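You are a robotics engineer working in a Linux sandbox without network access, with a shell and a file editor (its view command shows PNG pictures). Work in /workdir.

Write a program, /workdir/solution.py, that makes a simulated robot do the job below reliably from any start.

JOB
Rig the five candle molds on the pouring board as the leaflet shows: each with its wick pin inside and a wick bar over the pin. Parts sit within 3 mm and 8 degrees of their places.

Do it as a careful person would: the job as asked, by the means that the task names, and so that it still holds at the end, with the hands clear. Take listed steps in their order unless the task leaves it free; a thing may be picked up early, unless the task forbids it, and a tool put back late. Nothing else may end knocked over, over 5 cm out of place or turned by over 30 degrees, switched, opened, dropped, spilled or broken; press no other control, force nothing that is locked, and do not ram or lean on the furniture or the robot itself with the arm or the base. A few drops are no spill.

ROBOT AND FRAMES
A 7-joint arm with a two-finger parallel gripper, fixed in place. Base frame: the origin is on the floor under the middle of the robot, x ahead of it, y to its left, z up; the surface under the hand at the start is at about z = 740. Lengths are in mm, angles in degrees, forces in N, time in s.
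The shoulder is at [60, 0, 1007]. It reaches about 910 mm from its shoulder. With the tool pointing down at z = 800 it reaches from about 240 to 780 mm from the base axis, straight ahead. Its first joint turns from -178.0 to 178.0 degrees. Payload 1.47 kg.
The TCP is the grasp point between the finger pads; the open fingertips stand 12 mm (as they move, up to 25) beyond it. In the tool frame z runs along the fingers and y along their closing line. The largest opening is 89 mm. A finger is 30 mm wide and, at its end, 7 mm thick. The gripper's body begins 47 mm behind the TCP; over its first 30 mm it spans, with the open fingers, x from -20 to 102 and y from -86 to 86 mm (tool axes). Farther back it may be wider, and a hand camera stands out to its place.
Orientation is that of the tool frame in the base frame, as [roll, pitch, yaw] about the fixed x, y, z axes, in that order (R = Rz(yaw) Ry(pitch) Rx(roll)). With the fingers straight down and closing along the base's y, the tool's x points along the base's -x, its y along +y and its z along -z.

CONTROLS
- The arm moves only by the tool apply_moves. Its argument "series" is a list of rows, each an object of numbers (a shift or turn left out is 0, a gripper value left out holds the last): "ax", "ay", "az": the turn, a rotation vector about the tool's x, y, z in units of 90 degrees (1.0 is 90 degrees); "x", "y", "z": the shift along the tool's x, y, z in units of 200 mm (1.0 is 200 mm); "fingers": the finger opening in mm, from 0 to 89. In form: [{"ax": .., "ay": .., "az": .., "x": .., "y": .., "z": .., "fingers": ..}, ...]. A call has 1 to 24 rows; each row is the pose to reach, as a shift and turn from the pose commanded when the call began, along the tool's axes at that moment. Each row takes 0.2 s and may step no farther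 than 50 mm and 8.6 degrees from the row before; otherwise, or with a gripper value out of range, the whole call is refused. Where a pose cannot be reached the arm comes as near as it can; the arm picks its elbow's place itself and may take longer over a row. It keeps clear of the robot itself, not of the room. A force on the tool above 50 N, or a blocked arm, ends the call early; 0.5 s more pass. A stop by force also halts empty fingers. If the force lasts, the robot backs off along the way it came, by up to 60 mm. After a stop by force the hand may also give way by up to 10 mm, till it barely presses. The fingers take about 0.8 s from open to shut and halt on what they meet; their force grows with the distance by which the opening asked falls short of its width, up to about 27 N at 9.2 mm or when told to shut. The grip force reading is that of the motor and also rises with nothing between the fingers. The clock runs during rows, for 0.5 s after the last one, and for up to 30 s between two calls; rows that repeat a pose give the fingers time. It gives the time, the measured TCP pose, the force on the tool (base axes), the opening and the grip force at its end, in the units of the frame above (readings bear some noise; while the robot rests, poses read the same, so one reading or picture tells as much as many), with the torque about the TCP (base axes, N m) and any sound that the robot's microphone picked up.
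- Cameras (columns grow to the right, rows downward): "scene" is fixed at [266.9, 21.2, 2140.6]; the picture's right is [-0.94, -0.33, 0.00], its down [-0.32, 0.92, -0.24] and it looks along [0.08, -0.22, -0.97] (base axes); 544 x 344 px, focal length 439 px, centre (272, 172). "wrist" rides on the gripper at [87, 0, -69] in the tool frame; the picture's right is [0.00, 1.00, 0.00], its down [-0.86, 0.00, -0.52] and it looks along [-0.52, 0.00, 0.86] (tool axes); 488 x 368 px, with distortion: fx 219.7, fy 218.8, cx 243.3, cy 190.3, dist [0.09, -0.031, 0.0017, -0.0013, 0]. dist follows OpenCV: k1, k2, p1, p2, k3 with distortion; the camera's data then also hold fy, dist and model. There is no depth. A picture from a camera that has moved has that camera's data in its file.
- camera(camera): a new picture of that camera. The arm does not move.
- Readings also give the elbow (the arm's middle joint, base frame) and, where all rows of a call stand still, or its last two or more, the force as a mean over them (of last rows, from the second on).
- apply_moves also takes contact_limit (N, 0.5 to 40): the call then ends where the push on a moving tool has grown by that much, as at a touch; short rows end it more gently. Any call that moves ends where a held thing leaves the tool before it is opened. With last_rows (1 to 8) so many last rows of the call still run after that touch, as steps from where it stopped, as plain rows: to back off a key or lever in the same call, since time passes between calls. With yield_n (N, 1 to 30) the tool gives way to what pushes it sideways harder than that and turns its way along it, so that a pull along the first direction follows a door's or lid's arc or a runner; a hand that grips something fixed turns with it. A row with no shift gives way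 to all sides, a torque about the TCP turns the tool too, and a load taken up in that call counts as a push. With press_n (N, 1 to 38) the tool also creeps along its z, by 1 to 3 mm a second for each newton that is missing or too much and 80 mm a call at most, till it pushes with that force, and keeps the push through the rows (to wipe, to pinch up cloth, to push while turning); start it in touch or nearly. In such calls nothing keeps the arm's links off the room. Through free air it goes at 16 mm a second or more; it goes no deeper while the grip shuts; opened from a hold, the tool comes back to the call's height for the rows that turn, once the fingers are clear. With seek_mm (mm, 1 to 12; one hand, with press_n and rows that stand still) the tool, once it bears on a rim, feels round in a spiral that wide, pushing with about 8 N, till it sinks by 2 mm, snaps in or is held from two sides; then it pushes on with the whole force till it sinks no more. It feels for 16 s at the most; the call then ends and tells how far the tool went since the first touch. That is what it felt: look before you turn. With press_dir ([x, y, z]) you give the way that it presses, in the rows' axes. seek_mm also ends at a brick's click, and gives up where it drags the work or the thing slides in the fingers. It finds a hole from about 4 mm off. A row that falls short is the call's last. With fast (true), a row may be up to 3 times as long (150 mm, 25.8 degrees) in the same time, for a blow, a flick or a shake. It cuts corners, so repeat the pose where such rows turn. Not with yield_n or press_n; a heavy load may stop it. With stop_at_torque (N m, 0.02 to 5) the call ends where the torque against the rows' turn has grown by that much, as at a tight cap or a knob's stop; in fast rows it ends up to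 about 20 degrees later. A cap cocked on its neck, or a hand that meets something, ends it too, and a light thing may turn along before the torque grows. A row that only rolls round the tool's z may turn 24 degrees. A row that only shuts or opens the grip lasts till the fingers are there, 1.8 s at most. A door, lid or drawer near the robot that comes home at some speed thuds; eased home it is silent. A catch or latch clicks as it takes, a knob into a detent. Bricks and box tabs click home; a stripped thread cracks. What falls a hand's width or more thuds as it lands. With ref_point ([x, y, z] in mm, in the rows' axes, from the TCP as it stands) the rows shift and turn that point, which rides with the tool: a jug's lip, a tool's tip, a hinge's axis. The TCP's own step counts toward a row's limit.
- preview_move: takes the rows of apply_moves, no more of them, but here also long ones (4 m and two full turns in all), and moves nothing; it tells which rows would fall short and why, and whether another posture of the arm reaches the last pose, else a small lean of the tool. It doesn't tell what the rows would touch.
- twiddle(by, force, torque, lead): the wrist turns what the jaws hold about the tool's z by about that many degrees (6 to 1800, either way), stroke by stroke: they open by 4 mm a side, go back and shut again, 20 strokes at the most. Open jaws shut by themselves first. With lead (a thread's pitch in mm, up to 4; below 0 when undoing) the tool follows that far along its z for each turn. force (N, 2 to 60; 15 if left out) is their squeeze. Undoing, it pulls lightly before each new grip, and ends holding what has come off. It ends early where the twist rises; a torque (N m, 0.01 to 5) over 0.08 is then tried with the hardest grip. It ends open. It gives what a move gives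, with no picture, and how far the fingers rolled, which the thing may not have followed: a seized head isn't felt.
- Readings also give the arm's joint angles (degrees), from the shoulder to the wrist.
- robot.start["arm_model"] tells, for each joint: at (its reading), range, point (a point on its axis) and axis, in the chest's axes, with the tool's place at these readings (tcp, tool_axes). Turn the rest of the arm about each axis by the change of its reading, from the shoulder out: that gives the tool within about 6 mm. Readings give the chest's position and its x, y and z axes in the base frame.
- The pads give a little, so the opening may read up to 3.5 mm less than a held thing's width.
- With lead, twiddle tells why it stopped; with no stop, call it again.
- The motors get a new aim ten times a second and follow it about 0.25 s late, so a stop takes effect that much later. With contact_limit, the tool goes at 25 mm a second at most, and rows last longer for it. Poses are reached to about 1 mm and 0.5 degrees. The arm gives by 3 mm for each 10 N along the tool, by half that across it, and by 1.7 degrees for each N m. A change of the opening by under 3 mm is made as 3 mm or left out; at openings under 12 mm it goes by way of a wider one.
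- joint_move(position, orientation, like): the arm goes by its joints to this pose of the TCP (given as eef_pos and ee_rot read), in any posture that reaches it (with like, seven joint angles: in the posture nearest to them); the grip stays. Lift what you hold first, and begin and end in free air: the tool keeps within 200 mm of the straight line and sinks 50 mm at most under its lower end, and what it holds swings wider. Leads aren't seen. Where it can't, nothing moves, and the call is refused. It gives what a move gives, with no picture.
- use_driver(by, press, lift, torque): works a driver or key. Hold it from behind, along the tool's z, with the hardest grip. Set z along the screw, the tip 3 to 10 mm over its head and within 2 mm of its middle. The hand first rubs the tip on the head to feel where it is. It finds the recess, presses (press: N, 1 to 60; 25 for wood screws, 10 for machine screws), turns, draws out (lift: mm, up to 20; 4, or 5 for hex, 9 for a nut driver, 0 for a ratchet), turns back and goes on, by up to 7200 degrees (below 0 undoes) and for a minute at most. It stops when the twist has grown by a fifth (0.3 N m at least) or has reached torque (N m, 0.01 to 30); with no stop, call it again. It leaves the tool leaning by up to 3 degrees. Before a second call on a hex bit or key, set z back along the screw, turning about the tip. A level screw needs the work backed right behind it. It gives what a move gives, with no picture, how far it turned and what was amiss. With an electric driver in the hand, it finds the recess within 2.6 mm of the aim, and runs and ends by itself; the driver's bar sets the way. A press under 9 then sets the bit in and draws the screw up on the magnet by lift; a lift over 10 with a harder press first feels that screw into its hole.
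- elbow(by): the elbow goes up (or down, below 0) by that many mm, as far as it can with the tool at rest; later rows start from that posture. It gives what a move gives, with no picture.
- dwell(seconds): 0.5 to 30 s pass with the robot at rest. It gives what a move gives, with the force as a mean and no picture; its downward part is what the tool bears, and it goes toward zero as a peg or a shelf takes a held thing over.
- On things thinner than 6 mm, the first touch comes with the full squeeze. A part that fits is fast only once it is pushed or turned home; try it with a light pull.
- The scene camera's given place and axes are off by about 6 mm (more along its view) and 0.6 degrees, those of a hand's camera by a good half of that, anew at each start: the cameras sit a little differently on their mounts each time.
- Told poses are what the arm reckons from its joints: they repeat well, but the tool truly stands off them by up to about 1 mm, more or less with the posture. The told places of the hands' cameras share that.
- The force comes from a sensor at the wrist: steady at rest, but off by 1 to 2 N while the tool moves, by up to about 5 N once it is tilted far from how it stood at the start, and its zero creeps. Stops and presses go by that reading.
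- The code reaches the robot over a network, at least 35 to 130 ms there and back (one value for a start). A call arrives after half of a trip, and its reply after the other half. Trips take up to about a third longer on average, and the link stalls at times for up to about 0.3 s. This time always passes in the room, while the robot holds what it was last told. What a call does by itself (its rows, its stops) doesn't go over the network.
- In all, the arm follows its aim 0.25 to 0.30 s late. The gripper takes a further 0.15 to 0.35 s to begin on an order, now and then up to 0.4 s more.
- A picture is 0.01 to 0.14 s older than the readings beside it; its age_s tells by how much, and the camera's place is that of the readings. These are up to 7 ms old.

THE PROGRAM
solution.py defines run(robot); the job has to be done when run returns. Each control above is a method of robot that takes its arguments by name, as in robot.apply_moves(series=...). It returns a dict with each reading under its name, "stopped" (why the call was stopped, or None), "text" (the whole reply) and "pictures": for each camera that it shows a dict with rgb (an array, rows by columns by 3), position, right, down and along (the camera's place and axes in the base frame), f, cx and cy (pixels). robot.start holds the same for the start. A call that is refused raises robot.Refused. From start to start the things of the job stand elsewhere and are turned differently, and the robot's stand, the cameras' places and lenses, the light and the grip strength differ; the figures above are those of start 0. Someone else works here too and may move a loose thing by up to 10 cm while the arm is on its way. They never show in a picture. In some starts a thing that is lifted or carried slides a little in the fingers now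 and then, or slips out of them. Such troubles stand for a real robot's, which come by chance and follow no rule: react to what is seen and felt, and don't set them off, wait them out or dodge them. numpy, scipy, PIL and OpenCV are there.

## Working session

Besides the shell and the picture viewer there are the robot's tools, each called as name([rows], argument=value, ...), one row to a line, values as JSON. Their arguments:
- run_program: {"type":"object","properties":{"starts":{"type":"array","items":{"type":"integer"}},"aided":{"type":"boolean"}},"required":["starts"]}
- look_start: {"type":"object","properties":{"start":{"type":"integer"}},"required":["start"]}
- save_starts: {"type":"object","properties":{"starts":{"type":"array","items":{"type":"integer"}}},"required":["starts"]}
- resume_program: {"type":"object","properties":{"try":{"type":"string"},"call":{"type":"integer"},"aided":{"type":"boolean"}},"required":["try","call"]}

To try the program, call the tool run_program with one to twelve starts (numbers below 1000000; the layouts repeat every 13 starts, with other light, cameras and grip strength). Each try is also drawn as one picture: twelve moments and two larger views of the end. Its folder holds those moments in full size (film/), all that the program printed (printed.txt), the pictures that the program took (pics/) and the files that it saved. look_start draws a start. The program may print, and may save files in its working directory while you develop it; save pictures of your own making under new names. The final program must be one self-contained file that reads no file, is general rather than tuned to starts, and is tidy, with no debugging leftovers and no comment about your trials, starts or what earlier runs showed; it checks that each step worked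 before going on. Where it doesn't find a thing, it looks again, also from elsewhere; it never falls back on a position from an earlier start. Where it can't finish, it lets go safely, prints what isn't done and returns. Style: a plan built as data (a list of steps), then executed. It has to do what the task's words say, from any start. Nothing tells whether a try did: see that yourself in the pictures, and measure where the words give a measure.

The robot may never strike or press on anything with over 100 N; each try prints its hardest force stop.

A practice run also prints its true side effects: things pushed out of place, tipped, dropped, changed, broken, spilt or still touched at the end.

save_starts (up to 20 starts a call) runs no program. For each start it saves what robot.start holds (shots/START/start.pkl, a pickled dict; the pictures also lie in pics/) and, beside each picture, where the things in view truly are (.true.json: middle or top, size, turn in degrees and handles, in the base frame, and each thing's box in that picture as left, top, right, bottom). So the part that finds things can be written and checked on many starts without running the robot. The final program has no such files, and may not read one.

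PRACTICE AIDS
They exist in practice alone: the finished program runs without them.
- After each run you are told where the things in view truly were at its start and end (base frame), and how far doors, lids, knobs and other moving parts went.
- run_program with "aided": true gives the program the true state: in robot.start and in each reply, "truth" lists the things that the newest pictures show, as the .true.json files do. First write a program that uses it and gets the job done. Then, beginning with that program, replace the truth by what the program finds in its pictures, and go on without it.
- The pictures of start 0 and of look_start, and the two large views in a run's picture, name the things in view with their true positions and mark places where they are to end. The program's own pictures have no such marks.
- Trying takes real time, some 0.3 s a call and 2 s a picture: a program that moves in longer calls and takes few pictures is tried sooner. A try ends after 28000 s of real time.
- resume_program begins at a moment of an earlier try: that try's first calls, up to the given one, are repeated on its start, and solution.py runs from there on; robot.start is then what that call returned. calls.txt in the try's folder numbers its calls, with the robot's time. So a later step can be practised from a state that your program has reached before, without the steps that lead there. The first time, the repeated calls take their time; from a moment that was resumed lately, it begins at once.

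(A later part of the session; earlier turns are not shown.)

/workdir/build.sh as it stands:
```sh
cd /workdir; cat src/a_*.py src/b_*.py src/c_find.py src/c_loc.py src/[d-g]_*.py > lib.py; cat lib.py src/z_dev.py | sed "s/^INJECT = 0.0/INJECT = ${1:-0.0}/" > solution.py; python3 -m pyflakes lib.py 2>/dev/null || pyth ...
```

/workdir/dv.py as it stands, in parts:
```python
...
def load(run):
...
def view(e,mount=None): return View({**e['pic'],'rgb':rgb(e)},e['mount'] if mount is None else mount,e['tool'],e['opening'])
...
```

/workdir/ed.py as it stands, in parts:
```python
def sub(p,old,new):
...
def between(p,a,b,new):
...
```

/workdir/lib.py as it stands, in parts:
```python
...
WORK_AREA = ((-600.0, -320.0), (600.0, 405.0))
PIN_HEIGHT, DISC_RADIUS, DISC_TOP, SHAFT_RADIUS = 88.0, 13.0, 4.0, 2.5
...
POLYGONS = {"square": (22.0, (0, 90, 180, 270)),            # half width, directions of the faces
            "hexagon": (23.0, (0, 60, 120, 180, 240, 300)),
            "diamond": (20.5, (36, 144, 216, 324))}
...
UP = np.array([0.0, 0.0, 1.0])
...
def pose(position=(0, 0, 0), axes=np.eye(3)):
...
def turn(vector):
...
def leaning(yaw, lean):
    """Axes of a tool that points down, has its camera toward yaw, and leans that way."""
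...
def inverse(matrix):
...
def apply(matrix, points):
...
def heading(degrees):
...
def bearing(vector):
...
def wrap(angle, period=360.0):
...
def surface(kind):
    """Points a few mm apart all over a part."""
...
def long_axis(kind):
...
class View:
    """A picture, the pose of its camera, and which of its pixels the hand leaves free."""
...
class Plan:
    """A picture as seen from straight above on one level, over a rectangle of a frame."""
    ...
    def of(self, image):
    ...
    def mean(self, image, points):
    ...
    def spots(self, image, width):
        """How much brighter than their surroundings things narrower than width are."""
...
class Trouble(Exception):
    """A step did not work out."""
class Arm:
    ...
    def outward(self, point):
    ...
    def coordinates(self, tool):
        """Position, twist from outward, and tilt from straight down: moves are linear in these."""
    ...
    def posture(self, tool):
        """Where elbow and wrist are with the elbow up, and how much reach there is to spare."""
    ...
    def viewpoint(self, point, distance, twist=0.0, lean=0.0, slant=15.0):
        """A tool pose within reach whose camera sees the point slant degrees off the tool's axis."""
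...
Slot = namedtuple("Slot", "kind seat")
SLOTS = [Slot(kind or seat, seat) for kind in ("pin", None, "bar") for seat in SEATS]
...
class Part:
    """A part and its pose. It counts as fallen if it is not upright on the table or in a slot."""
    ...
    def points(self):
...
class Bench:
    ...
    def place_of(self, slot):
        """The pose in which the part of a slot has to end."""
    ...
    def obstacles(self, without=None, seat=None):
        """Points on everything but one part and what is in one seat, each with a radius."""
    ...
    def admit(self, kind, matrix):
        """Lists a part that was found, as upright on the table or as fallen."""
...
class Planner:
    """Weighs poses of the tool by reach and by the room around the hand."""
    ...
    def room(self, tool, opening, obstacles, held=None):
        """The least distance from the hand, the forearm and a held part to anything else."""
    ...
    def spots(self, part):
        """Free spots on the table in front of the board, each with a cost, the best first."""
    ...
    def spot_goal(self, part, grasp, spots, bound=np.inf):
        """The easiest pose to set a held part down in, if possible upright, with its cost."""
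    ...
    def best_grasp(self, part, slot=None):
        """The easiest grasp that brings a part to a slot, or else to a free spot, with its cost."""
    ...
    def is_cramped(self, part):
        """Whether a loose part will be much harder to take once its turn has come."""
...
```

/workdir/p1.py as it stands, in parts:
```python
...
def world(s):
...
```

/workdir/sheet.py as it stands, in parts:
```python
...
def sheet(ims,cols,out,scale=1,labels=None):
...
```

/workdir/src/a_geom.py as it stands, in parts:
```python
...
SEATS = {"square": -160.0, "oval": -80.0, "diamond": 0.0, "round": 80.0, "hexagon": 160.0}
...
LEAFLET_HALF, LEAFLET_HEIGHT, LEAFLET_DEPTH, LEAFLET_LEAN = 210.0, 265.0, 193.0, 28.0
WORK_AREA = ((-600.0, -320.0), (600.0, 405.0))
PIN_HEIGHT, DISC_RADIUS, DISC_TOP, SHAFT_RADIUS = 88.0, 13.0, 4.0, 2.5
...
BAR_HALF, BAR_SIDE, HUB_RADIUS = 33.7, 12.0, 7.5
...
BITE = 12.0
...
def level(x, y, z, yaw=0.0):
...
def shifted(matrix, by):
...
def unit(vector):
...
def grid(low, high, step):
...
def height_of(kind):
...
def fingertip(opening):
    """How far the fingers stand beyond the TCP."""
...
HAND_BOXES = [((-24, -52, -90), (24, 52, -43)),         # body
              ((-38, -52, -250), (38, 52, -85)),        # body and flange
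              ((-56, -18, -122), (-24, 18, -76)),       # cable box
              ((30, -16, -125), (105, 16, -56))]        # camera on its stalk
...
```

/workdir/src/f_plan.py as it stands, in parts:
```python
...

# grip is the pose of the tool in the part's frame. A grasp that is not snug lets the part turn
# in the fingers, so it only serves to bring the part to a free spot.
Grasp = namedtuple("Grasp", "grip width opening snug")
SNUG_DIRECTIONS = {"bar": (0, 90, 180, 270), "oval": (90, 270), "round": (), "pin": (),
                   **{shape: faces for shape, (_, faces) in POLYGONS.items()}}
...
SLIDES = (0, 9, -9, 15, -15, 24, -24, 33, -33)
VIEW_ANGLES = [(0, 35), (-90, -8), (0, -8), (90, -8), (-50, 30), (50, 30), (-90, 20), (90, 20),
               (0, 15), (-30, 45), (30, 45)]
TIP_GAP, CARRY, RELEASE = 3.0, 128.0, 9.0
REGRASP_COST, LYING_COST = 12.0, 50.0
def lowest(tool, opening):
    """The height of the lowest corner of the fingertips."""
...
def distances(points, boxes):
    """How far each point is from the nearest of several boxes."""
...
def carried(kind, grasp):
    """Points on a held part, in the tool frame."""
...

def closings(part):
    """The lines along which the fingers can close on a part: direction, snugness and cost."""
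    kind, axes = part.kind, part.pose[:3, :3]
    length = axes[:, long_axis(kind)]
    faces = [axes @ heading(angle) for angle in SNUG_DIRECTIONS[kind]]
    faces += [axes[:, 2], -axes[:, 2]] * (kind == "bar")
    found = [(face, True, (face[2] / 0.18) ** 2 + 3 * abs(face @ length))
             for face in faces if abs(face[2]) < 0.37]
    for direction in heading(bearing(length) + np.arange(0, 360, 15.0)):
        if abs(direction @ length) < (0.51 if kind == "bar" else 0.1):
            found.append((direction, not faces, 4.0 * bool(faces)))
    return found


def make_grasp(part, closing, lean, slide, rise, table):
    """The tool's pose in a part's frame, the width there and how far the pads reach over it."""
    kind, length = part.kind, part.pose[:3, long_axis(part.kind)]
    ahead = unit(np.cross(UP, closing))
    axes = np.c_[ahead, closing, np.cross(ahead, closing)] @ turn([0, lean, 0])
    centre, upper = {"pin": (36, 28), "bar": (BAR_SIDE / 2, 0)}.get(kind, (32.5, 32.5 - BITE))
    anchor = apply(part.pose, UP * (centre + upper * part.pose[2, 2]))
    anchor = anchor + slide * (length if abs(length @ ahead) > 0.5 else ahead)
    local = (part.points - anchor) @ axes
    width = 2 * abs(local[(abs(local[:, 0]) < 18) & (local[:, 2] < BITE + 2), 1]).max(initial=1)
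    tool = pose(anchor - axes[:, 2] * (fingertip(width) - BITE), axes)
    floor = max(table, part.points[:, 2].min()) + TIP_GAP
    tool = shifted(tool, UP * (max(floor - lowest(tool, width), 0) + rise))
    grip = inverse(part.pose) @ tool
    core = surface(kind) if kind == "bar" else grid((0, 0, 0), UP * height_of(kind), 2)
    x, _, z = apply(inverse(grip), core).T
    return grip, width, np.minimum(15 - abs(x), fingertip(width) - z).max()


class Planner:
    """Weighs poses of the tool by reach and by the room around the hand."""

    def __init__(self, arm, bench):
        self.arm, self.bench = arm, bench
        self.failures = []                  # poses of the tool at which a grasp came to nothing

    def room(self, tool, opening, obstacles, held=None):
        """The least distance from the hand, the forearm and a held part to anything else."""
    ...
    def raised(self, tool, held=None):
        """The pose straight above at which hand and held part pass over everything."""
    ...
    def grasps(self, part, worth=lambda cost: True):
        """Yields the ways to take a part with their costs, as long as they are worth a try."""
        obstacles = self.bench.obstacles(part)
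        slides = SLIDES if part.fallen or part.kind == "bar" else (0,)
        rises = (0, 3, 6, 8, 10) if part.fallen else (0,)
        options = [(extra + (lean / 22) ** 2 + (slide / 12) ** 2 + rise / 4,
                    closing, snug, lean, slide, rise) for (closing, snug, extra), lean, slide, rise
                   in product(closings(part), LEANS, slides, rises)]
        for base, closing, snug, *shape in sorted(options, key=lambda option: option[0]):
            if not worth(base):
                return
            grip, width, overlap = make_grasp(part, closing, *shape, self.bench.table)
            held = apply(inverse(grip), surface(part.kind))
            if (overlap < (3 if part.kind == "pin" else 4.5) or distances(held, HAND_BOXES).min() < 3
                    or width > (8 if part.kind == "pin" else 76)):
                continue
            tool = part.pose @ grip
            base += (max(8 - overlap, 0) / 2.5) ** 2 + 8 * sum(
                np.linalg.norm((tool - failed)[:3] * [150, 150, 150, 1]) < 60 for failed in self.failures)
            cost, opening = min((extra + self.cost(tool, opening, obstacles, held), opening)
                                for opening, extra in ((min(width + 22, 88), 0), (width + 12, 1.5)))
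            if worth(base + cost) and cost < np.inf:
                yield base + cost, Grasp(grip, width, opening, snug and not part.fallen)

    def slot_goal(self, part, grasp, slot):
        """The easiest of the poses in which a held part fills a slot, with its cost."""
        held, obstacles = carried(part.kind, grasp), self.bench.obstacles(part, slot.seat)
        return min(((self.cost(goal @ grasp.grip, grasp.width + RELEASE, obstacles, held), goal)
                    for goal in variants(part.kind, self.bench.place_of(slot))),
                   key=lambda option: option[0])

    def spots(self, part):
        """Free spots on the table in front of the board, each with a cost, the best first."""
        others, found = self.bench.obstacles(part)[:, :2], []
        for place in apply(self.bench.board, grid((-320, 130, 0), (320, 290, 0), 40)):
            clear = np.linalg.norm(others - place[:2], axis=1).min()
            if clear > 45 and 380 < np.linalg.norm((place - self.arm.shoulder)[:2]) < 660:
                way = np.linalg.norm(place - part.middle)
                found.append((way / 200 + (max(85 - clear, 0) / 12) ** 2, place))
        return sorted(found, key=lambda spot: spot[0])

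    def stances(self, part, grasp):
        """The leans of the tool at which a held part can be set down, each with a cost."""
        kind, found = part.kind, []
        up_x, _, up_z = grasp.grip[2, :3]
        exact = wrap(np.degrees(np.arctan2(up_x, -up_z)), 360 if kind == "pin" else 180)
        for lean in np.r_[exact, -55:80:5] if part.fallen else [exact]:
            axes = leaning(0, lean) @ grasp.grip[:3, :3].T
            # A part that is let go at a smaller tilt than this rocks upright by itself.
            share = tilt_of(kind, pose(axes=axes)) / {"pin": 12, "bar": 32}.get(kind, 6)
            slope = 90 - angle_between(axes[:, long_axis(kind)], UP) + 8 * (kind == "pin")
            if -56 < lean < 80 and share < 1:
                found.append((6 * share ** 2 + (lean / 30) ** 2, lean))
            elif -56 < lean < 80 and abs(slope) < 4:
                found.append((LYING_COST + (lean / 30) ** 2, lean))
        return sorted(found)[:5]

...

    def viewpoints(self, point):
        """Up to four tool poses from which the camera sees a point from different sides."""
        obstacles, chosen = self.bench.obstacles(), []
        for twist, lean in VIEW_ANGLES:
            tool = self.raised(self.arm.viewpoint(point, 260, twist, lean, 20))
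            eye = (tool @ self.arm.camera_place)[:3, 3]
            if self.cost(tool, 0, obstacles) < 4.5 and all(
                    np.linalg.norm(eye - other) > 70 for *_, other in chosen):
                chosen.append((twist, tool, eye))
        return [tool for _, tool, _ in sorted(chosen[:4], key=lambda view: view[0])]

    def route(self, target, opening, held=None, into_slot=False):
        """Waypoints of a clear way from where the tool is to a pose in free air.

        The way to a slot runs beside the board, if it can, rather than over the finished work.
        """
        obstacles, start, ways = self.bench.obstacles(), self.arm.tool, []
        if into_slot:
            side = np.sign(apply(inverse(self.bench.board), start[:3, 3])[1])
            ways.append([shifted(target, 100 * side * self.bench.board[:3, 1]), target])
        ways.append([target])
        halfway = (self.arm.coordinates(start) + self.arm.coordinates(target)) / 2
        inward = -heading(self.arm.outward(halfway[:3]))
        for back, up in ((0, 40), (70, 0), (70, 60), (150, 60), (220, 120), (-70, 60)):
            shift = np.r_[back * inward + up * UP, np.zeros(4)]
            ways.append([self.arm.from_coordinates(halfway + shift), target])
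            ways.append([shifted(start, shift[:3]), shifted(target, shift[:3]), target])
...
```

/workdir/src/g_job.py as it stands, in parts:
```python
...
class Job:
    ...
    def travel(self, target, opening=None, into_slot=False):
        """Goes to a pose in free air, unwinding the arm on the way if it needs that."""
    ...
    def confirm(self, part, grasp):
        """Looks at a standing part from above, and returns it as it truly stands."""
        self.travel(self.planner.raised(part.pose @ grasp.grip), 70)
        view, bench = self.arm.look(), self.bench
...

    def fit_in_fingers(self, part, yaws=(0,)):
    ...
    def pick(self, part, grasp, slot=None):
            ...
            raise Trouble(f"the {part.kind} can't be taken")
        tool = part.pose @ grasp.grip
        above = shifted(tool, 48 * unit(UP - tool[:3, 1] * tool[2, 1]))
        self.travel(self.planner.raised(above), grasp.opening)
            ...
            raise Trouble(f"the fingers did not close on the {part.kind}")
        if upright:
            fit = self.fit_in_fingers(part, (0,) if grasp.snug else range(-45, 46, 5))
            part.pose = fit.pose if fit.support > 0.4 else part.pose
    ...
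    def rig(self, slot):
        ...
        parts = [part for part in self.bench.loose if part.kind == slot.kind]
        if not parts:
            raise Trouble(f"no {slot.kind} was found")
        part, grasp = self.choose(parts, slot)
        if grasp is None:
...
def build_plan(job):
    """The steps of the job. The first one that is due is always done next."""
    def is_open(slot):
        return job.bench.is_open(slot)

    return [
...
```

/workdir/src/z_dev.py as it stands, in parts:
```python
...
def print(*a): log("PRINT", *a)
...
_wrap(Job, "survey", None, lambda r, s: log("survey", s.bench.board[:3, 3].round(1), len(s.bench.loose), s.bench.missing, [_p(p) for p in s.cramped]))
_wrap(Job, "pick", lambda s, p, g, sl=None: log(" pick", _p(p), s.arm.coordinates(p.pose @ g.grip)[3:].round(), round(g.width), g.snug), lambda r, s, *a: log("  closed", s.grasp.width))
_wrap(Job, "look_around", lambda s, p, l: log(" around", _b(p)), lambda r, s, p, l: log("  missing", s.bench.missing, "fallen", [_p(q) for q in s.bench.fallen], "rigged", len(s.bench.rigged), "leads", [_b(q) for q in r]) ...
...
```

```bash
cd /workdir && cat sheet.py && ls shots/0 shots/0/pics && python -c "
from sheet import sheet
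import cv2,glob
ims=[cv2.imread(glob.glob(f'shots/{s}/pics/*scene.png')[0])[...,::-1].copy() for s in (0,1,2,5,10,11)]
sheet(ims,3,'v/a.png',1.0,[str(s) for s in (0,1,2,5,10,11)])"; cat p1.py; cat p4.py
```

```text
import cv2, numpy as np, pickle, sys
def sheet(ims,cols,out,scale=1,labels=None):
    ims=[cv2.resize(i,None,fx=scale,fy=scale,interpolation=cv2.INTER_CUBIC) if scale!=1 else i.copy() for i in ims]
    h=max(i.shape[0] for i in ims); w=max(i.shape[1] for i in ims)
    rows=(len(ims)+cols-1)//cols
    S=np.zeros((rows*h,cols*w,3),np.uint8)
    for k,i in enumerate(ims):
        i=np.ascontiguousarray(i)
        if labels: cv2.putText(i,str(labels[k]),(3,13),0,0.45,(255,255,0),1)
        S[k//cols*h:k//cols*h+i.shape[0],k%cols*w:k%cols*w+i.shape[1]]=i
    cv2.imwrite(out,S[...,::-1])
shots/0:
pics
start.pkl

shots/0/pics:
000_scene.json
000_scene.png
000_scene.true.json
000_wrist.json
000_wrist.png
000_wrist.true.json
from lib import *; import pickle,json,time,sys
def kind_of(n): return {'wick pin':'pin','wick bar':'bar','hexagonal mold':'hexagon'}.get(n,n.split()[0])
class R: pass
YAW0={'square':0,'hexagon':0,'diamond':0,'oval':0}
def world(s):
    r=R(); r.start=pickle.load(open(f'shots/{s}/start.pkl','rb')); arm=Arm(r)
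    T=json.load(open(f'shots/{s}/pics/000_scene.true.json'))['things']
    try: b,lf=pickle.load(open(f'w{s}.pkl','rb'))
    except:
        D=pickle.load(open(f'runs/005_start{s}/log.pkl','rb')); b=D['board']
        V=[View(e['pic'],np.eye(4),e['tool'],e['opening']) for e in D['log']]
        F=[fit_board(v,D['board']) for v in V]; ok=[i for i,f in enumerate(F) if f.support>.45 and f.seen>.3]
        mount,b,miss=calibrate([V[i] for i in ok],[F[i].pose for i in ok])
        V=[View(e['pic'],mount,e['tool'],e['opening']) for e in D['log']]
        lf=find_leaflet(V[7:10],b); pickle.dump((b,lf),open(f'w{s}.pkl','wb'))
    B=Bench(b,lf); B.loose=[Part(kind_of(t['name']),level(*t['centre'][:2],b[2,3],t['yaw'])) for t in T if t['name']!='leaflet']
    return arm,B
if __name__=='__main__':
  for s in map(int,sys.argv[1:]) if sys.argv[1:] else range(12):
    arm,B=world(s); P=Planner(arm,B); out=[]; t=time.time()
    for p in [p for p in B.loose if p.kind!='pin' and P.is_cramped(p)]:
        cost,g=P.best_grasp(p); q=apply(inverse(B.board),p.pose[:3,3]); out.append(f'MOVE {p.kind}@{q[0]:.0f},{q[1]:.0f} c{cost:.0f}')
        p.pose=P.spot_goal(p,g,P.spots(p))[1]
    for st in SLOTS:
        c=[(P.best_grasp(p,st),p) for p in B.loose if p.kind==st.kind]
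        (cost,g),p=min(c,key=lambda x:x[0][0])
        q=apply(inverse(B.board),p.pose[:3,3])
        if cost>6:
            if g is None: out.append(f'{st.kind}@{q[0]:.0f},{q[1]:.0f} NONE')
            else:
                tool=p.pose@g.grip; co=arm.coordinates(tool)
                out.append(f'{st.kind}@{q[0]:.0f},{q[1]:.0f} c{cost:.0f}/{P.slot_goal(p,g,st)[0]:.0f} tw{co[3]:.0f} ln{-co[5]:.0f} w{g.width:.0f} {"" if g.snug else "askew"} room{P.room(tool,g.opening,B.obstacles(p)):.0f} sp{arm.posture(tool).spare:.0f}')
        B.loose.remove(p); p.pose=B.place_of(st); B.rigged[st]=p
    print(s,round(time.time()-t),'s',' | '.join(out))
from dv import *
class R: start=pickle.load(open('shots/5/start.pkl','rb'))
arm=Arm(R); c,E=groups('013_start5')[86]; b=bench_of(E[-1]); V=[view(e) for e in E]
b.review(V,c,.85); P=Planner(arm,b); p=b.fallen[0]
G=list(P.grasps(p)); print(len(G))
for cst,g in G[:6]:
    print(round(cst,1),arm.coordinates(p.pose@g.grip)[3:].round(),g.opening,P.stances(p,g)[:2],P.spot_goal(p,g,P.spots(p))[0])
print(P.best_grasp(p)[0])
ob=b.obstacles(p)
for cl,_,_ in closings(p):
  for lean in (0,20):
    for sl in (0,15,-15,24,-24):
        grip,w,ov=make_grasp(p,cl,lean,sl,0,b.table); t=p.pose@grip
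        print(cl,lean,sl,round(w),round(ov,1),arm.coordinates(t)[3:].round(),round(P.room(t,w+12,ob),1),apply(inverse(b.board),t[:3,3]).round())
```

View /workdir/v/a.png

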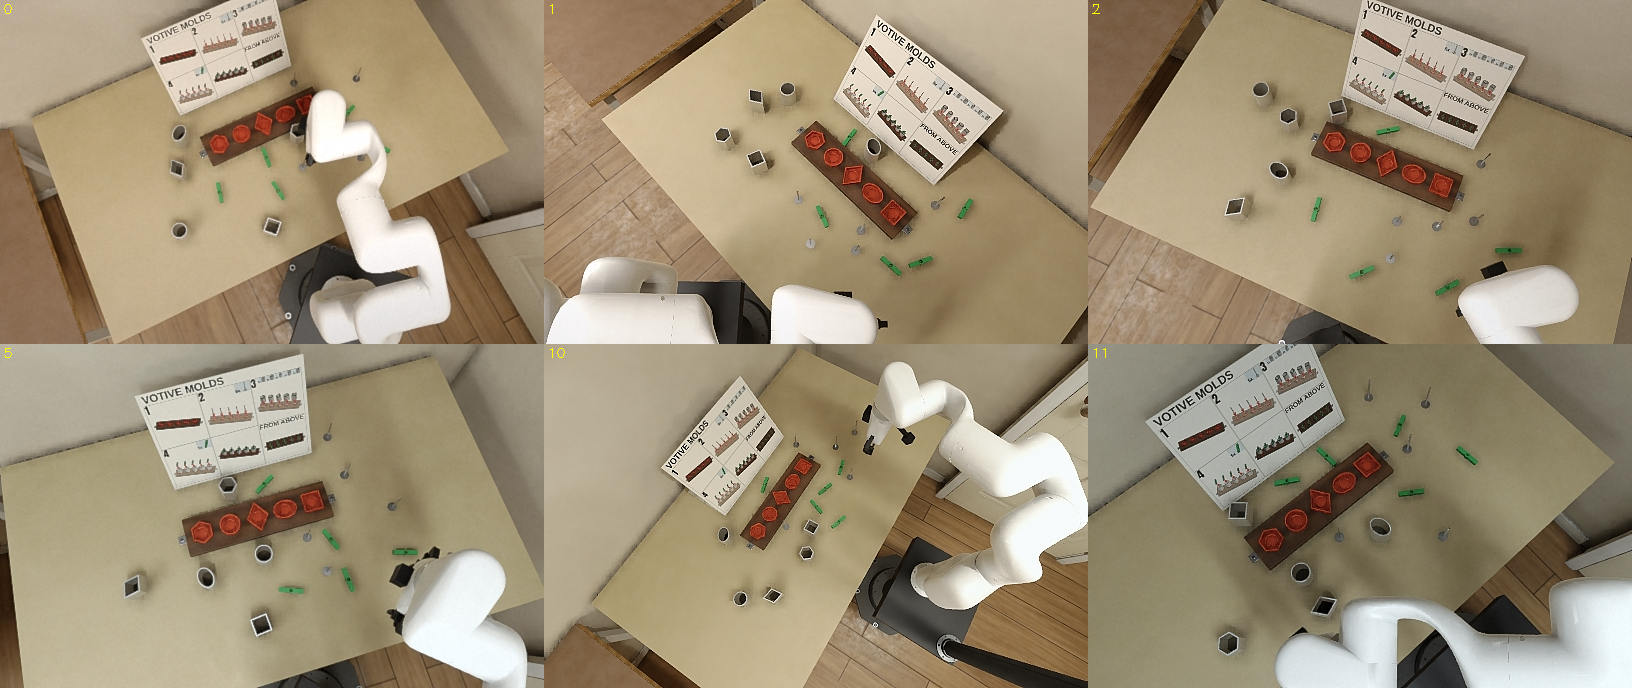

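```bash
cd /workdir && cat > t1.py <<'E'
from dv import *
from p1 import world
ims=[];labs=[]
for s in range(12):
    arm,B=world(s); st=pickle.load(open(f'shots/{s}/start.pkl','rb')); v=View(st['pictures']['scene'])
    P=Plan(v,B.board,0,(-900,-450),(900,750),4.5); im=np.clip(P.of(v.rgb),0,255).astype(np.uint8)
    f=lambda x,y:(int((x+900)/4.5),int((y+450)/4.5))
    cv2.rectangle(im,f(*WORK_AREA[0]),f(*WORK_AREA[1]),(0,0,255),1)
    sh=apply(inverse(B.board),arm.shoulder); cv2.circle(im,f(*sh[:2]),3,(255,0,0),-1); cv2.circle(im,f(*sh[:2]),int(780/4.5),(255,0,0),1)
    ims.append(im); labs.append(f'{s} {sh[:2].round()}')
sheet(ims,4,'v/a.png',1,labs)
E
python t1.py
```

```text
(no output)
```

View /workdir/v/a.png

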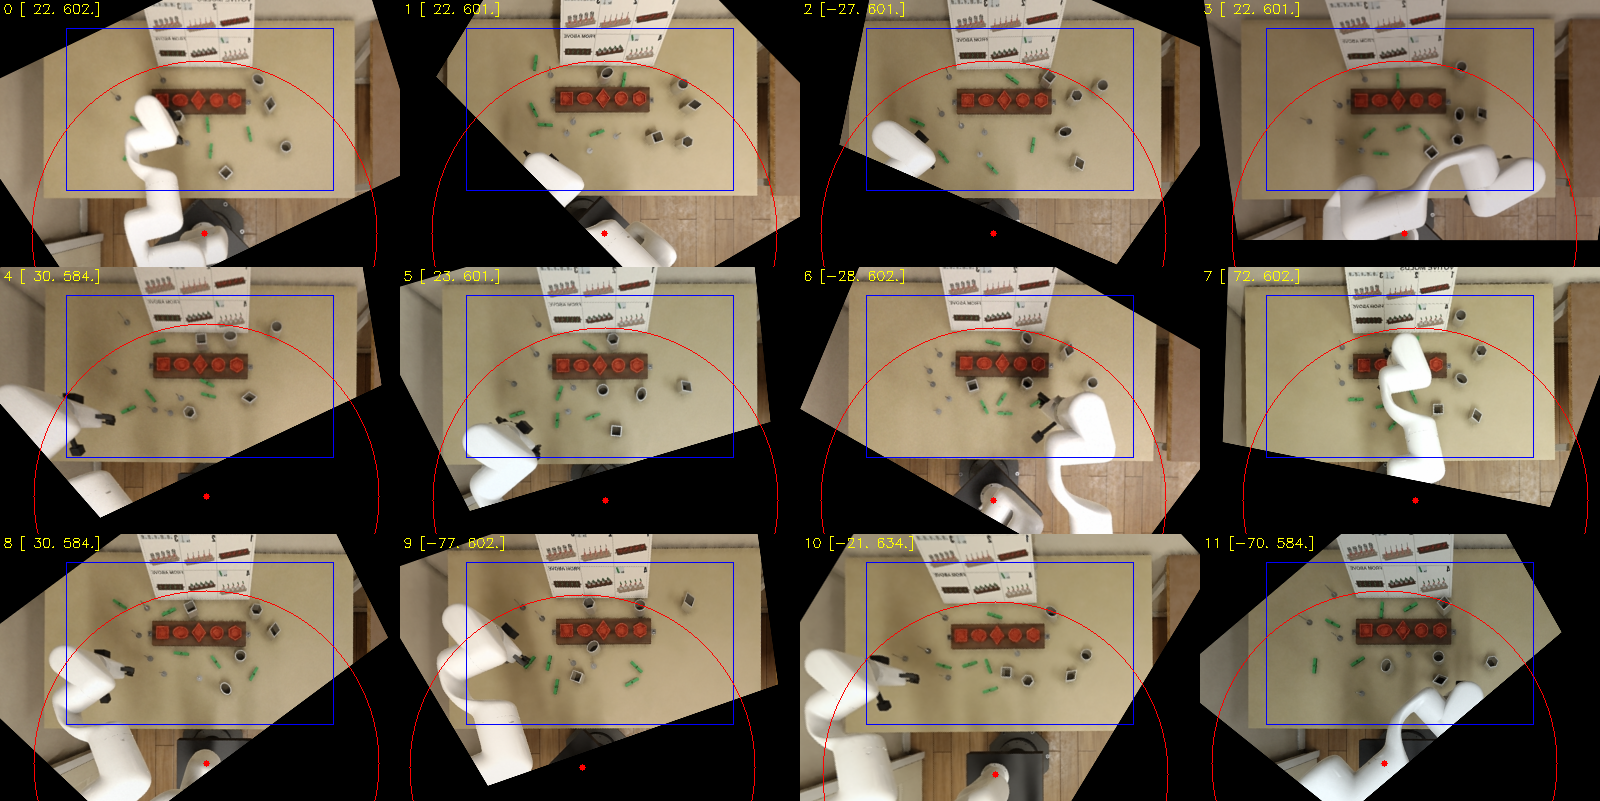

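```bash
cd /workdir && cat > t2.py <<'E'
from dv import *
from p1 import world
from multiprocessing import Pool
arm,B=world(0); B.loose=[]; P=Planner(arm,B)
def lying(kind,r,th,roll=0):
    out=arm.outward(B.board[:3,3])+28
    c=arm.shoulder+r*heading(out)
    ax=turn(UP*(out+th))@turn([0,97.3 if kind=='pin' else 90,0])@turn(UP*roll)
    if kind=='bar': ax=turn(UP*(out+th))@turn([90,0,0])
    m=pose(axes=ax); pts=apply(m,surface(kind)); m[:3,3]=*(c-pts.mean(0))[:2],B.table-pts[:,2].min()
    return Part(kind,m,fallen=True)
def one(a):
    p=lying(*a); B.loose=[p]; c,g=P.best_grasp(p); return c
if __name__=='__main__':
  with Pool(2) as Q:
    for kind,ths in (('pin',range(0,181,30)),('round',range(0,91,30)),('bar',range(0,91,30))):
        print(kind,list(ths))
        for r in (230,300,400,480,560,640,720,790):
            print(r,np.round(Q.map(one,[(kind,r,t) for t in ths])))
E
time python t2.py
```

```text
pin [0, 30, 60, 90, 120, 150, 180]
230 [10. 10. 11. 13. 27. 53. 53.]
300 [10. 10. 10. 11. 18. 51. 51.]
400 [10. 10. 10. 10. 11. 24. 50.]
480 [10. 10. 10. 10. 11. 11. 13.]
560 [12. 11. 10. 10. 12. 11. 11.]
640 [51. 51. 14. 11. 12. 12. 12.]
720 [52. 52. 54. inf 12. 12. 12.]
790 [56. 58. inf inf inf 13. 12.]
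round [0, 30, 60, 90]
230 [7. 7. 7. 9.]
300 [7. 7. 7. 8.]
400 [6. 6. 7. 7.]
480 [6. 6. 7. 7.]
560 [7. 7. 6. 7.]
640 [8. 8. 8. 7.]
720 [ 8.  8.  8. inf]
790 [ 8.  9. 15. inf]
bar [0, 30, 60, 90]
230 [14. 12. 11. 11.]
300 [12. 11. 11. 11.]
400 [11. 11. 10. 10.]
480 [11. 11. 10. 10.]
560 [11. 11. 10. 10.]
640 [11. 12. 12. 12.]
720 [51. 12. 13. 13.]
790 [54. 55. 13. 13.]
real	2m24.722s
user	4m21.709s
sys	0m0.126s
```

```bash
cd /workdir && cat > t3.py <<'E'
# planner coverage for parts that fall near where they stood
from dv import *
from p1 import world
from multiprocessing import Pool
import copy,time
def lying(kind,c,th,rnd,table):
    if kind=='bar': ax=turn(UP*th)@turn([90*rnd.integers(2),0,0])
    elif kind!='pin' and rnd.random()<.2: ax=turn(UP*th)
    else:
        roll={'pin':0,'round':0,'oval':90}.get(kind); roll=-POLYGONS[kind][1][rnd.integers(4)] if roll is None else roll
        ax=turn(UP*th)@turn([0,97.3 if kind=='pin' else 90,0])@turn(UP*roll)
    m=pose(axes=ax); pts=apply(m,surface(kind)); m[:3,3]=*(c-pts.mean(0))[:2],table-pts[:,2].min()
    return m
def cases(s,reps):
    arm,B=world(s); P=Planner(arm,B); rnd=np.random.default_rng(s); out=[]
    for p in [p for p in B.loose if p.kind!='pin' and P.is_cramped(p)]:
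        cost,g=P.best_grasp(p); p.pose=P.spot_goal(p,g,P.spots(p))[1]
    for st in SLOTS:
        p=min([p for p in B.loose if p.kind==st.kind],key=lambda p:P.best_grasp(p,st)[0])
        B.loose.remove(p); ob=B.obstacles()
        for k in range(reps):
            for _ in range(200):
                c=p.middle+rnd.normal(0,45,3); m=lying(p.kind,c,rnd.uniform(0,360),rnd,B.table); pts=apply(m,surface(p.kind)); q=apply(inverse(B.board),pts)
                inb=((abs(q[:,0])<211)&(abs(q[:,1])<56)).any(); l=apply(inverse(B.leaflet),pts); inl=((abs(l[:,0])<212)&(l[:,1]<1-l[:,2]*.53)).any()
                if not inb and not inl and np.linalg.norm(pts[:,None]-ob[ob[:,3]==1.5,:3],axis=2).min()>5: break
            out.append((s,p.kind,m,[(x.kind,x.pose) for x in B.loose],[(tuple(a),x.pose) for a,x in B.rigged.items()]))
        p.pose=B.place_of(st); B.rigged[st]=p
    return out
def setup(c):
    s,kind,m,loose,rig=c; arm,B=world(s); B.loose=[Part(*x) for x in loose]; B.rigged={Slot(*a):Part(a[0],x) for a,x in rig}
    B.admit(kind,m); return arm,B,Planner(arm,B),B.loose[-1]
def one(c):
    arm,B,P,p=setup(c); t=time.time(); cost,g=P.best_grasp(p); t=time.time()-t; alone=cost
    if g is None:
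        B.loose=[p]; B.rigged={}; alone=P.best_grasp(p)[0]
    ax=p.pose[:3,long_axis(p.kind)]
    return (p.kind,p.fallen,apply(inverse(B.board),p.middle)[:2].round(),round(np.linalg.norm((p.middle-arm.shoulder)[:2])),round(wrap(bearing(ax)-arm.outward(p.middle))),cost,alone,round(t,1))
if __name__=='__main__':
  with Pool(2) as Q:
    try: C=pickle.load(open('v/t3c.pkl','rb'))
    except: C=sum(Q.starmap(cases,[(s,2) for s in range(12)]),[]); pickle.dump(C,open('v/t3c.pkl','wb'))
    I=eval(sys.argv[1]) if sys.argv[1:] else range(len(C))
    R=Q.map(one,[C[i] for i in I],1)
  pickle.dump(dict(zip(I,R)),open('v/t3r.pkl','wb'))
  print(len(R),'inf',sum(r[5]==np.inf for r in R),'alone inf',sum(r[6]==np.inf for r in R),'lying',sum(50<=r[5]<np.inf for r in R),'time',np.percentile([r[7] for r in R],[50,90,100]))
  for i,r in zip(I,R):
    if r[5]==np.inf: print(i,*r[:5],round(r[6],0) if r[6]<np.inf else 'NEVER',end=' | ')
E
time python t3.py
```

```text
360 inf 24 alone inf 22 lying 47 time [ 0.7  7.  12.2]
6 pin True [-173. -117.] 745 -75 NEVER | 13 oval True [ 279. -177.] 821 -168 NEVER | 58 bar False [-285. -258.] 912 56 NEVER | 69 pin True [-267. -160.] 798 -122 NEVER | 106 round True [ 253. -242.] 875 1 NEVER | 122 pin True [-75. 225.] 374 -172 50.0 | 127 pin True [-492.   -0.] 784 -87 NEVER | 129 pin True [-365. -240.] 914 104 NEVER | 132 oval True [ 181. -106.] 706 90 NEVER | 137 round True [ 363. -163.] 818 63 NEVER | 158 pin True [-291. -201.] 862 10 NEVER | 159 pin True [-281. -259.] 912 41 NEVER | 217 pin True [-91. -96.] 717 -87 NEVER | 219 pin True [-253. -111.] 784 -78 NEVER | 227 round True [ 286. -191.] 821 -55 NEVER | 267 bar False [-367. -195.] 874 107 NEVER | 270 pin True [-71. 176.] 426 -36 10.0 | 276 pin True [-300. -122.] 758 -80 NEVER | 279 pin True [-317.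  -82.] 725 93 NEVER | 285 diamond True [ 369. -124.] 853 92 NEVER | 301 pin True [13. 68.] 568 -87 NEVER | 312 oval True [ 246. -130.] 809 73 NEVER | 336 pin True [-384.  -77.] 732 88 NEVER | 339 pin True [-328. -199.] 824 52 NEVER | 
real	8m3.411s
user	15m40.725s
sys	0m0.778s
```

```bash
cd /workdir && cat ed.py && python - <<'E'
from ed import *
sub('f_plan.py','''# grip is the pose of the tool in the part's frame. A grasp that is not snug lets the part turn
# in the fingers, so it only serves to bring the part to a free spot.
Grasp = namedtuple("Grasp", "grip width opening snug")''','''# tool is where the fingers close, grip the pose of the tool in the frame of the part once it is
# held. A grasp that is not snug lets the part turn in the fingers, so it only serves to bring the
# part to a free spot.
Grasp = namedtuple("Grasp", "tool grip width opening snug")''')
between('f_plan.py','def closings(part):','class Planner:','''def closings(part):
    """The lines along which the fingers can close on a part: direction, snugness and cost."""
    kind, axes = part.kind, part.pose[:3, :3]
    length = axes[:, long_axis(kind)]
    sides = [axes @ heading(angle) for angle in SNUG_DIRECTIONS[kind]]
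    ends = [] if kind == "pin" else [axes[:, 2], -axes[:, 2]]
    found = [(face, True, (face[2] / 0.18) ** 2 + 3 * abs(face @ length))
             for face in sides + ends if abs(face[2]) < 0.37]
    for direction in heading(bearing(length) + np.arange(0, 360, 15.0)):
        askew = abs(direction @ length)
        if askew < (0.72 if kind == "pin" else 0.51):
            found.append((direction, not sides, 4.0 * bool(sides) + 16 * askew ** 2))
    return found


def make_grasp(part, closing, lean, slide, rise, table):
    """A grasp that opens just to the part's span, and how far its pads reach over the part."""
    kind, length = part.kind, part.pose[:3, long_axis(part.kind)]
    ahead = unit(np.cross(UP, closing))
    axes = np.c_[ahead, closing, np.cross(ahead, closing)] @ turn([0, lean, 0])
    endwise = abs(closing @ length) > 0.9
    centre, upper = {"pin": (36, 28), "bar": (BAR_SIDE / 2, 0)}.get(kind, (32.5, 32.5 - BITE))
    anchor = apply(part.pose, UP * (centre + upper * part.pose[2, 2]))
    anchor += slide * (length if abs(length @ ahead) > 0.5 else ahead)
    anchor[2] += 14 * (endwise and kind in SEATS)
    # The fingers swing a part that lies askew into line with their pads.
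    swing = wrap(bearing(ahead) - bearing(length), 180) * (not endwise and abs(length[2]) < 0.5)
    held = level(*anchor, swing) @ shifted(part.pose, -anchor)

    def span(matrix):
        x, y, z = ((apply(matrix, surface(kind)) - anchor) @ axes).T
        return 2 * abs(y[(abs(x) < 18) & (z < BITE + 2)]).max(initial=1)

    width = span(held)
    tool = pose(anchor - axes[:, 2] * (fingertip(width) - BITE), axes)
    floor = max(table, part.points[:, 2].min()) + TIP_GAP
    tool = shifted(tool, UP * (max(floor - lowest(tool, width), 0) + rise))
    grip = inverse(held) @ tool
    core = surface(kind) if kind == "bar" or endwise else grid((0, 0, 0), UP * height_of(kind), 2)
    x, _, z = apply(inverse(grip), core).T
    overlap = np.minimum(15 - abs(x), fingertip(width) - z).max()
    return Grasp(tool, grip, width, span(part.pose), False), overlap


''')
between('f_plan.py','            grip, width, overlap = make_grasp(','    def slot_goal(','''            grasp, overlap = make_grasp(part, closing, *shape, self.bench.table)
            tool, held = grasp.tool, carried(part.kind, grasp)
            if (overlap < (3 if part.kind == "pin" else 4.5) or distances(held, HAND_BOXES).min() < 3
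                    or grasp.opening > 76 or part.kind == "pin" and grasp.width > 8):
                continue
            base += (max(8 - overlap, 0) / 2.5) ** 2 + 8 * sum(
                np.linalg.norm((tool - failed)[:3] * [150, 150, 150, 1]) < 60 for failed in self.failures)
            cost, opening = min((extra + self.cost(tool, opening, obstacles, held), opening)
                                for margin, extra in ((22, 0), (12, 1.5))
                                for opening in [min(grasp.opening + margin, 88)])
            if worth(base + cost) and cost < np.inf:
                yield base + cost, grasp._replace(opening=opening, snug=snug and not part.fallen)

''')
between('f_plan.py','    def spots(self, part):','    def stances(','''    def spots(self, part):
        """Free spots on the table in front of the board, each with a cost, the best first.

        A fallen part goes where the arm can lean far enough both ways to stand it up.
        """
        others, found = self.bench.obstacles(part)[:, :2], []
        for place in apply(self.bench.board, grid((-440, 130, 0), (440, 290, 0), 40)):
            clear = np.linalg.norm(others - place[:2], axis=1).min()
            off = abs(np.linalg.norm((place - self.arm.shoulder)[:2]) - 520)
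            if clear > 45 and off < 140:
                found.append((np.linalg.norm(place - part.middle) / 200 + (max(85 - clear, 0) / 12) ** 2
                              + part.fallen * (max(off - 30, 0) / 20) ** 2, place))
        return sorted(found, key=lambda spot: spot[0])

''')
sub('g_job.py','self.travel(self.planner.raised(part.pose @ grasp.grip), 70)','self.travel(self.planner.raised(grasp.tool), 70)')
sub('g_job.py','        tool = part.pose @ grasp.grip\n','        tool = grasp.tool\n')
sub('g_job.py','''        if upright:
            fit = self.fit_in_fingers(part, (0,) if grasp.snug else range(-45, 46, 5))''','''        part.pose = tool @ inverse(grasp.grip)
        if upright:
            fit = self.fit_in_fingers(part, (0,) if grasp.snug else range(-45, 46, 5))''')
sub('z_dev.py','s.arm.coordinates(p.pose @ g.grip)','s.arm.coordinates(g.tool)')
sub('a_geom.py','WORK_AREA = ((-600.0, -320.0), (600.0, 405.0))','WORK_AREA = ((-660.0, -330.0), (660.0, 420.0))')
E
sh build.sh; cp v/t3r.pkl v/t3r0.pkl; time python t3.py '[6,13,58,69,106,122,127,129,132,137,158,159,217,219,227,267,270,276,279,285,301,312,336,339]'
```

```text
def sub(p,old,new):
    p='/workdir/src/'+p; s=open(p).read(); assert s.count(old)==1,(p,old,s.count(old)); open(p,'w').write(s.replace(old,new))
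def between(p,a,b,new):
    p='/workdir/src/'+p; s=open(p).read(); i=s.index(a); j=s.index(b,i) if b else len(s); open(p,'w').write(s[:i]+new+s[j:])
24 inf 8 alone inf 7 lying 5 time [3.   5.86 8.4 ]
58 bar False [-285. -258.] 912 56 NEVER | 106 round True [ 253. -242.] 875 1 NEVER | 122 pin True [-75. 225.] 374 -172 21.0 | 129 pin True [-365. -240.] 914 104 NEVER | 158 pin True [-291. -201.] 862 10 NEVER | 159 pin True [-281. -259.] 912 41 NEVER | 267 bar False [-367. -195.] 874 107 NEVER | 301 pin True [13. 68.] 568 -87 NEVER | 
real	0m51.852s
user	1m41.797s
sys	0m0.253s
```

```bash
cd /workdir && grep -h -A1 "pick pin" runs/015*/log.txt | grep closed | awk '{print $3}' | sort -n | uniq -c | tr '\n' ' '; grep -h "width" runs/01[345]*/log.txt | sed 's/.*width//' | awk '{print $1}' | sort -n | uniq -c | head -5; python - <<'E'
from ed import *
sub('f_plan.py','''    ends = [] if kind == "pin" else [axes[:, 2], -axes[:, 2]]
    found = [(face, True, (face[2] / 0.18) ** 2 + 3 * abs(face @ length))
             for face in sides + ends if abs(face[2]) < 0.37]''','''    found = [(face, True, (face[2] / 0.18) ** 2 + 3 * abs(face @ length))
             for face in [*sides, axes[:, 2], -axes[:, 2]] if abs(face[2]) < 0.37]''')
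sub('f_plan.py','''    anchor += slide * (length if abs(length @ ahead) > 0.5 else ahead)
    anchor[2] += 14 * (endwise and kind in SEATS)
''','''    if endwise and kind != "bar":
        # A lying mold can be taken by the near side of its rims, a lying pin by that of its disc.
        anchor = apply(part.pose, UP * (DISC_TOP / 2 if kind == "pin" else centre)) - 17.5 * axes[:, 2]
    anchor += slide * (length if abs(length @ ahead) > 0.5 else ahead)
''')
E
sh build.sh;  time python t3.py '[122,301,158,106,217,219]'; cat > t4.py <<'E'
from t3 import *
C=pickle.load(open('v/t3c.pkl','rb'))
for i in map(int,sys.argv[1:]):
    arm,B,P,p=setup(C[i]); G=sorted(P.grasps(p),key=lambda x:x[0]); print(i,p.kind,len(G))
    for c,g in G[:3]: print('  ',round(c,1),arm.coordinates(g.tool)[3:].round(),round(g.width,1),round(g.opening),round(lowest(g.tool,g.width)-B.table,1),P.stances(p,g)[:1],round(P.spot_goal(p,g,P.spots(p))[0],1))
for lean in (0,20,30,40,50,60,70,80):
    print(lean,max(r for r in range(500,1000,2) if arm.posture(pose((arm.shoulder[0]+r,0,B.table+20),leaning(0,lean))).spare>6),end='; ')
print(arm.upper_arm,arm.forearm,arm.wrist_back,arm.wrist_aside)
E
python t4.py 122 301 217
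```

```text
      5 4.7      37 4.8      10 0.0
      1 9.2
      1 35.7
      1 39.9
6 inf 4 alone inf 3 lying 0 time [4.1 4.6 4.7]
122 pin True [-75. 225.] 374 -172 21.0 | 301 pin True [13. 68.] 568 -87 NEVER | 158 pin True [-291. -201.] 862 10 NEVER | 106 round True [ 253. -242.] 875 1 NEVER | 122 pin 9
   7.4 [99. -7.  0.  0.] 4.0 26 17.7 [] inf
   8.6 [-81.   7.   0.   0.] 4.0 26 17.7 [] inf
   9.8 [100.  -7. -10.   0.] 4.0 26 15.1 [] inf
301 pin 16
   5.9 [-1.  7. -0.  0.] 4.0 26 17.7 [] inf
   7.6 [ -2.   7. -10.   0.] 4.0 26 15.1 [] inf
   7.6 [-1.  7. -0.  0.] 4.0 26 17.7 [] inf
217 pin 63
   3.8 [ -0.   7. -10.   0.] 4.0 26 15.1 [] inf
   4.5 [ -1.   7. -20.   0.] 4.0 26 12.3 [] inf
   5.6 [ -0.   7. -10.   0.] 4.0 26 15.1 [] inf
0 718; 20 796; 30 828; 40 850; 50 862; 60 864; 70 856; 80 834; 297.62882924878096 351.16849232241776 246.7475999999998 76.01411201536854/workdir/lib.py:184: RuntimeWarning: invalid value encountered in sqrt
  return np.sqrt(55.0 ** 2 - (opening / 2 - 8.6) ** 2) - 29.8
/workdir/lib.py:184: RuntimeWarning: invalid value encountered in sqrt
  return np.sqrt(55.0 ** 2 - (opening / 2 - 8.6) ** 2) - 29.8

real	0m21.184s
user	0m39.174s
sys	0m0.116s
/workdir/lib.py:184: RuntimeWarning: invalid value encountered in sqrt
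  return np.sqrt(55.0 ** 2 - (opening / 2 - 8.6) ** 2) - 29.8
```

```bash
cd /workdir && python - <<'E'
from ed import *
sub('f_plan.py','''            elif -56 < lean < 80 and abs(slope) < 4:
                found.append((LYING_COST + (lean / 30) ** 2, lean))''','''            elif -56 < lean < 80 and abs(slope) < 8:
                found.append((LYING_COST + (lean / 30) ** 2 + (slope / 4) ** 2, lean))''')
sub('f_plan.py','+ 8 * (kind == "pin")','+ 7 * (kind == "pin")')
sub('f_plan.py','    width = span(held)\n','    width = min(span(held), 89)\n')
between('f_plan.py','    def viewpoints(self, point):','    def route(','''    def viewpoints(self, point):
        """Up to four tool poses from which the camera sees a point from different sides.

        Those from which no part hides the table there come first.
        """
        obstacles, options, chosen = self.bench.obstacles(), [], []
        ground = np.r_[point[:2], self.bench.table + 8]
        around = np.concatenate([np.zeros((0, 3)), *(part.points - ground for part in self.bench.parts)])
        for twist, lean in VIEW_ANGLES:
            tool = self.raised(self.arm.viewpoint(point, 260, twist, lean, 20))
            eye = (tool @ self.arm.camera_place)[:3, 3]
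            aside = np.linalg.norm(np.cross(around[around[:, 2] > 25], unit(eye - ground)), axis=1)
            if self.cost(tool, 0, obstacles) < 4.5:
                options.append((aside.min(initial=50) < 12, twist, tool, eye))
        for _, twist, tool, eye in sorted(options, key=lambda option: option[0]):
            if all(np.linalg.norm(eye - other) > 70 for *_, other in chosen):
                chosen.append((twist, tool, eye))
        return [tool for _, tool, _ in sorted(chosen[:4], key=lambda view: view[0])]

''')
E
sh build.sh;  time python t3.py '[122,301,217,219]'; cat > t5.py <<'E'
from dv import *
from p1 import world
arm,B=world(0); P=Planner(arm,B)
for y in range(-280,421,100):
    print(y,[len(P.viewpoints(apply(B.board,[x,y,20]))) for x in range(-600,601,100)])
E
python t5.py
```

```text
4 inf 0 alone inf 0 lying 2 time [2.85 3.53 3.8 ]
-280 [0, 1, 1, 1, 1, 1, 3, 3, 1, 1, 3, 1, 1]
-180 [1, 1, 2, 2, 1, 2, 2, 2, 2, 1, 3, 1, 3]
-80 [1, 3, 2, 2, 2, 2, 4, 2, 2, 3, 2, 1, 1]
20 [3, 2, 2, 4, 4, 4, 4, 4, 4, 4, 2, 2, 1]
120 [2, 2, 4, 4, 4, 4, 4, 4, 4, 4, 4, 4, 2]
220 [2, 4, 4, 4, 4, 4, 4, 4, 4, 4, 4, 4, 2]
320 [4, 4, 4, 4, 4, 4, 4, 4, 4, 4, 4, 4, 4]
420 [4, 4, 4, 4, 4, 4, 2, 4, 4, 4, 4, 4, 4]
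real	0m7.014s
user	0m12.835s
sys	0m0.076s
```

```bash
cd /workdir && cat > t6.py <<'E'
from dv import *
from p1 import world
arm,B=world(0); P=Planner(arm,B); ob=B.obstacles()
for q in ([-300,-180],[-100,-90],[-400,20]):
  point=apply(B.board,[*q,20]); print(q,round(np.linalg.norm((point-arm.shoulder)[:2])))
  for twist,lean in VIEW_ANGLES:
    t0=arm.viewpoint(point,260,twist,lean,20); t=P.raised(t0); eye=(t@arm.camera_place)[:3,3]
    print('  ',twist,lean,arm.coordinates(t)[3:].round(),'up',round(t[2,3]-t0[2,3]),'spare',round(arm.posture(t).spare),'room',round(P.room(t,0,ob)),'cost',round(P.cost(t,0,ob),1),(apply(inverse(B.board),eye)-[*q,0]).round())
E
python t6.py
```

```text
[-300, -180] 846
   0 35 [  0.   0. -35.   0.] up 0 spare 102 room 50 cost 0.0 [ 26.  62. 271.]
   -90 -8 [-95.  -0. -27.   0.] up 0 spare -154 room -4 cost inf [ 29. -12. 278.]
   0 -8 [  0.  -0. -22.   0.] up 0 spare 18 room 50 cost 1.6 [  3.   8. 280.]
   90 -8 [ 95.   0. -27.   0.] up 0 spare -155 room 50 cost inf [-29.  12. 278.]
   -50 30 [-56.  -0. -40.   0.] up 1 spare 15 room 48 cost 2.4 [ 85.  27. 266.]
   50 30 [ 57.  -0. -45.   0.] up 11 spare 25 room 50 cost 1.1 [-51.  97. 266.]
   -90 20 [-100.   -0.  -55.    0.] up 32 spare -199 room -13 cost inf [138. -57. 265.]
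   90 20 [100.   0. -55.   0.] up 32 spare -200 room 50 cost inf [-138.   57.  265.]
   0 15 [  0.   0. -25.   0.] up 0 spare 39 room 50 cost 0.0 [  9.  21. 279.]
   -30 45 [-35.   0. -45.   0.] up 11 spare 103 room 50 cost 0.1 [ 87.  67. 266.]
   30 45 [ 35.   0. -45.   0.] up 11 spare 102 room 50 cost 0.1 [-15. 109. 266.]
[-100, -90] 703
   0 35 [  0.   0. -35.   0.] up 0 spare 244 room 50 cost 0.0 [ 12.  66. 271.]
   -90 -8 [-96.  -0. -27.   0.] up 0 spare -18 room 50 cost inf [ 31.  -6. 278.]
   0 -8 [ 0.  0. -7.  0.] up 0 spare 48 room 50 cost 0.0 [-10. -58. 273.]
   90 -8 [ 96.   0. -27.   0.] up 0 spare -19 room 50 cost inf [-31.   6. 278.]
   -50 30 [-56.  -0. -30.   0.] up 0 spare 122 room 50 cost 0.3 [ 39.  23. 276.]
   50 30 [ 56.   0. -30.   0.] up 0 spare 122 room 50 cost 0.3 [-29.  35. 276.]
   -90 20 [-101.   -0.  -55.    0.] up 32 spare -72 room 50 cost inf [147. -26. 265.]
   90 20 [101.  -0. -55.   0.] up 32 spare -73 room 50 cost inf [-147.   26.  265.]
   0 15 [  0.   0. -15.   0.] up 0 spare 107 room 50 cost 0.0 [ -4. -22. 279.]
   -30 45 [-36.  -0. -45.   0.] up 11 spare 242 room 50 cost 0.1 [ 71.  84. 266.]
   30 45 [ 36.   0. -45.   0.] up 11 spare 241 room 50 cost 0.1 [-38. 103. 266.]
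[-400, 20] 719
   0 35 [  0.   0. -35.   0.] up 0 spare 228 room 50 cost 0.0 [ 40.  54. 271.]
   -90 -8 [-96.  -0. -27.   0.] up 0 spare -33 room 50 cost inf [ 26. -19. 278.]
   0 -8 [ 0. -0. -7.  0.] up 0 spare 32 room 50 cost 0.2 [-34. -47. 273.]
   90 -8 [ 96.   0. -27.   0.] up 0 spare -34 room 50 cost inf [-26.  19. 278.]
   -50 30 [-56.  -0. -30.   0.] up 0 spare 107 room 50 cost 0.3 [ 45.   3. 276.]
   50 30 [ 56.   0. -30.   0.] up 0 spare 106 room 50 cost 0.3 [-11.  44. 276.]
   -90 20 [-101.   -0.  -55.    0.] up 32 spare -86 room 49 cost inf [121. -88. 265.]
   90 20 [101.   0. -55.   0.] up 32 spare -87 room 50 cost inf [-121.   88.  265.]
   0 15 [  0.  -0. -15.   0.] up 0 spare 92 room 50 cost 0.0 [-13. -18. 279.]
   -30 45 [-36.  -0. -45.   0.] up 11 spare 226 room 50 cost 0.1 [100.  45. 266.]
   30 45 [ 36.   0. -45.   0.] up 11 spare 226 room 50 cost 0.1 [ 11. 109. 266.]
```

```bash
cd /workdir && python - <<'E'
from ed import *
between('f_plan.py','VIEW_ANGLES =','TIP_GAP,','''VIEW_ANGLES = [(0, 35), (-90, -8), (0, -8), (90, -8), (-55, 50), (55, 50), (0, 55), (-50, 30),
               (50, 30), (-90, 20), (90, 20), (0, 15), (-35, 55), (35, 55), (0, 65)]   # twist, lean
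''')
sub('g_job.py','''    def is_open(slot):
        return job.bench.is_open(slot)
''','''    def is_open(slot):
        return job.bench.is_open(slot) and any(part.kind == slot.kind for part in job.bench.loose)
''')
sub('g_job.py','''        if not parts:
            raise Trouble(f"no {slot.kind} was found")
''','')
E
sh build.sh; python t5.py
```

```text
-280 [0, 1, 2, 4, 4, 4, 4, 4, 4, 4, 2, 1, 1]
-180 [1, 4, 4, 4, 4, 4, 4, 4, 4, 4, 4, 4, 2]
-80 [4, 4, 4, 4, 4, 4, 4, 4, 4, 4, 4, 4, 4]
20 [4, 4, 4, 4, 4, 4, 4, 4, 4, 4, 4, 4, 4]
120 [4, 4, 4, 4, 4, 4, 4, 4, 4, 4, 4, 4, 4]
220 [4, 4, 4, 4, 4, 4, 4, 4, 4, 4, 4, 4, 4]
320 [4, 4, 4, 4, 4, 4, 4, 4, 4, 4, 4, 4, 4]
420 [4, 4, 4, 4, 4, 4, 4, 4, 4, 4, 4, 4, 4]
```

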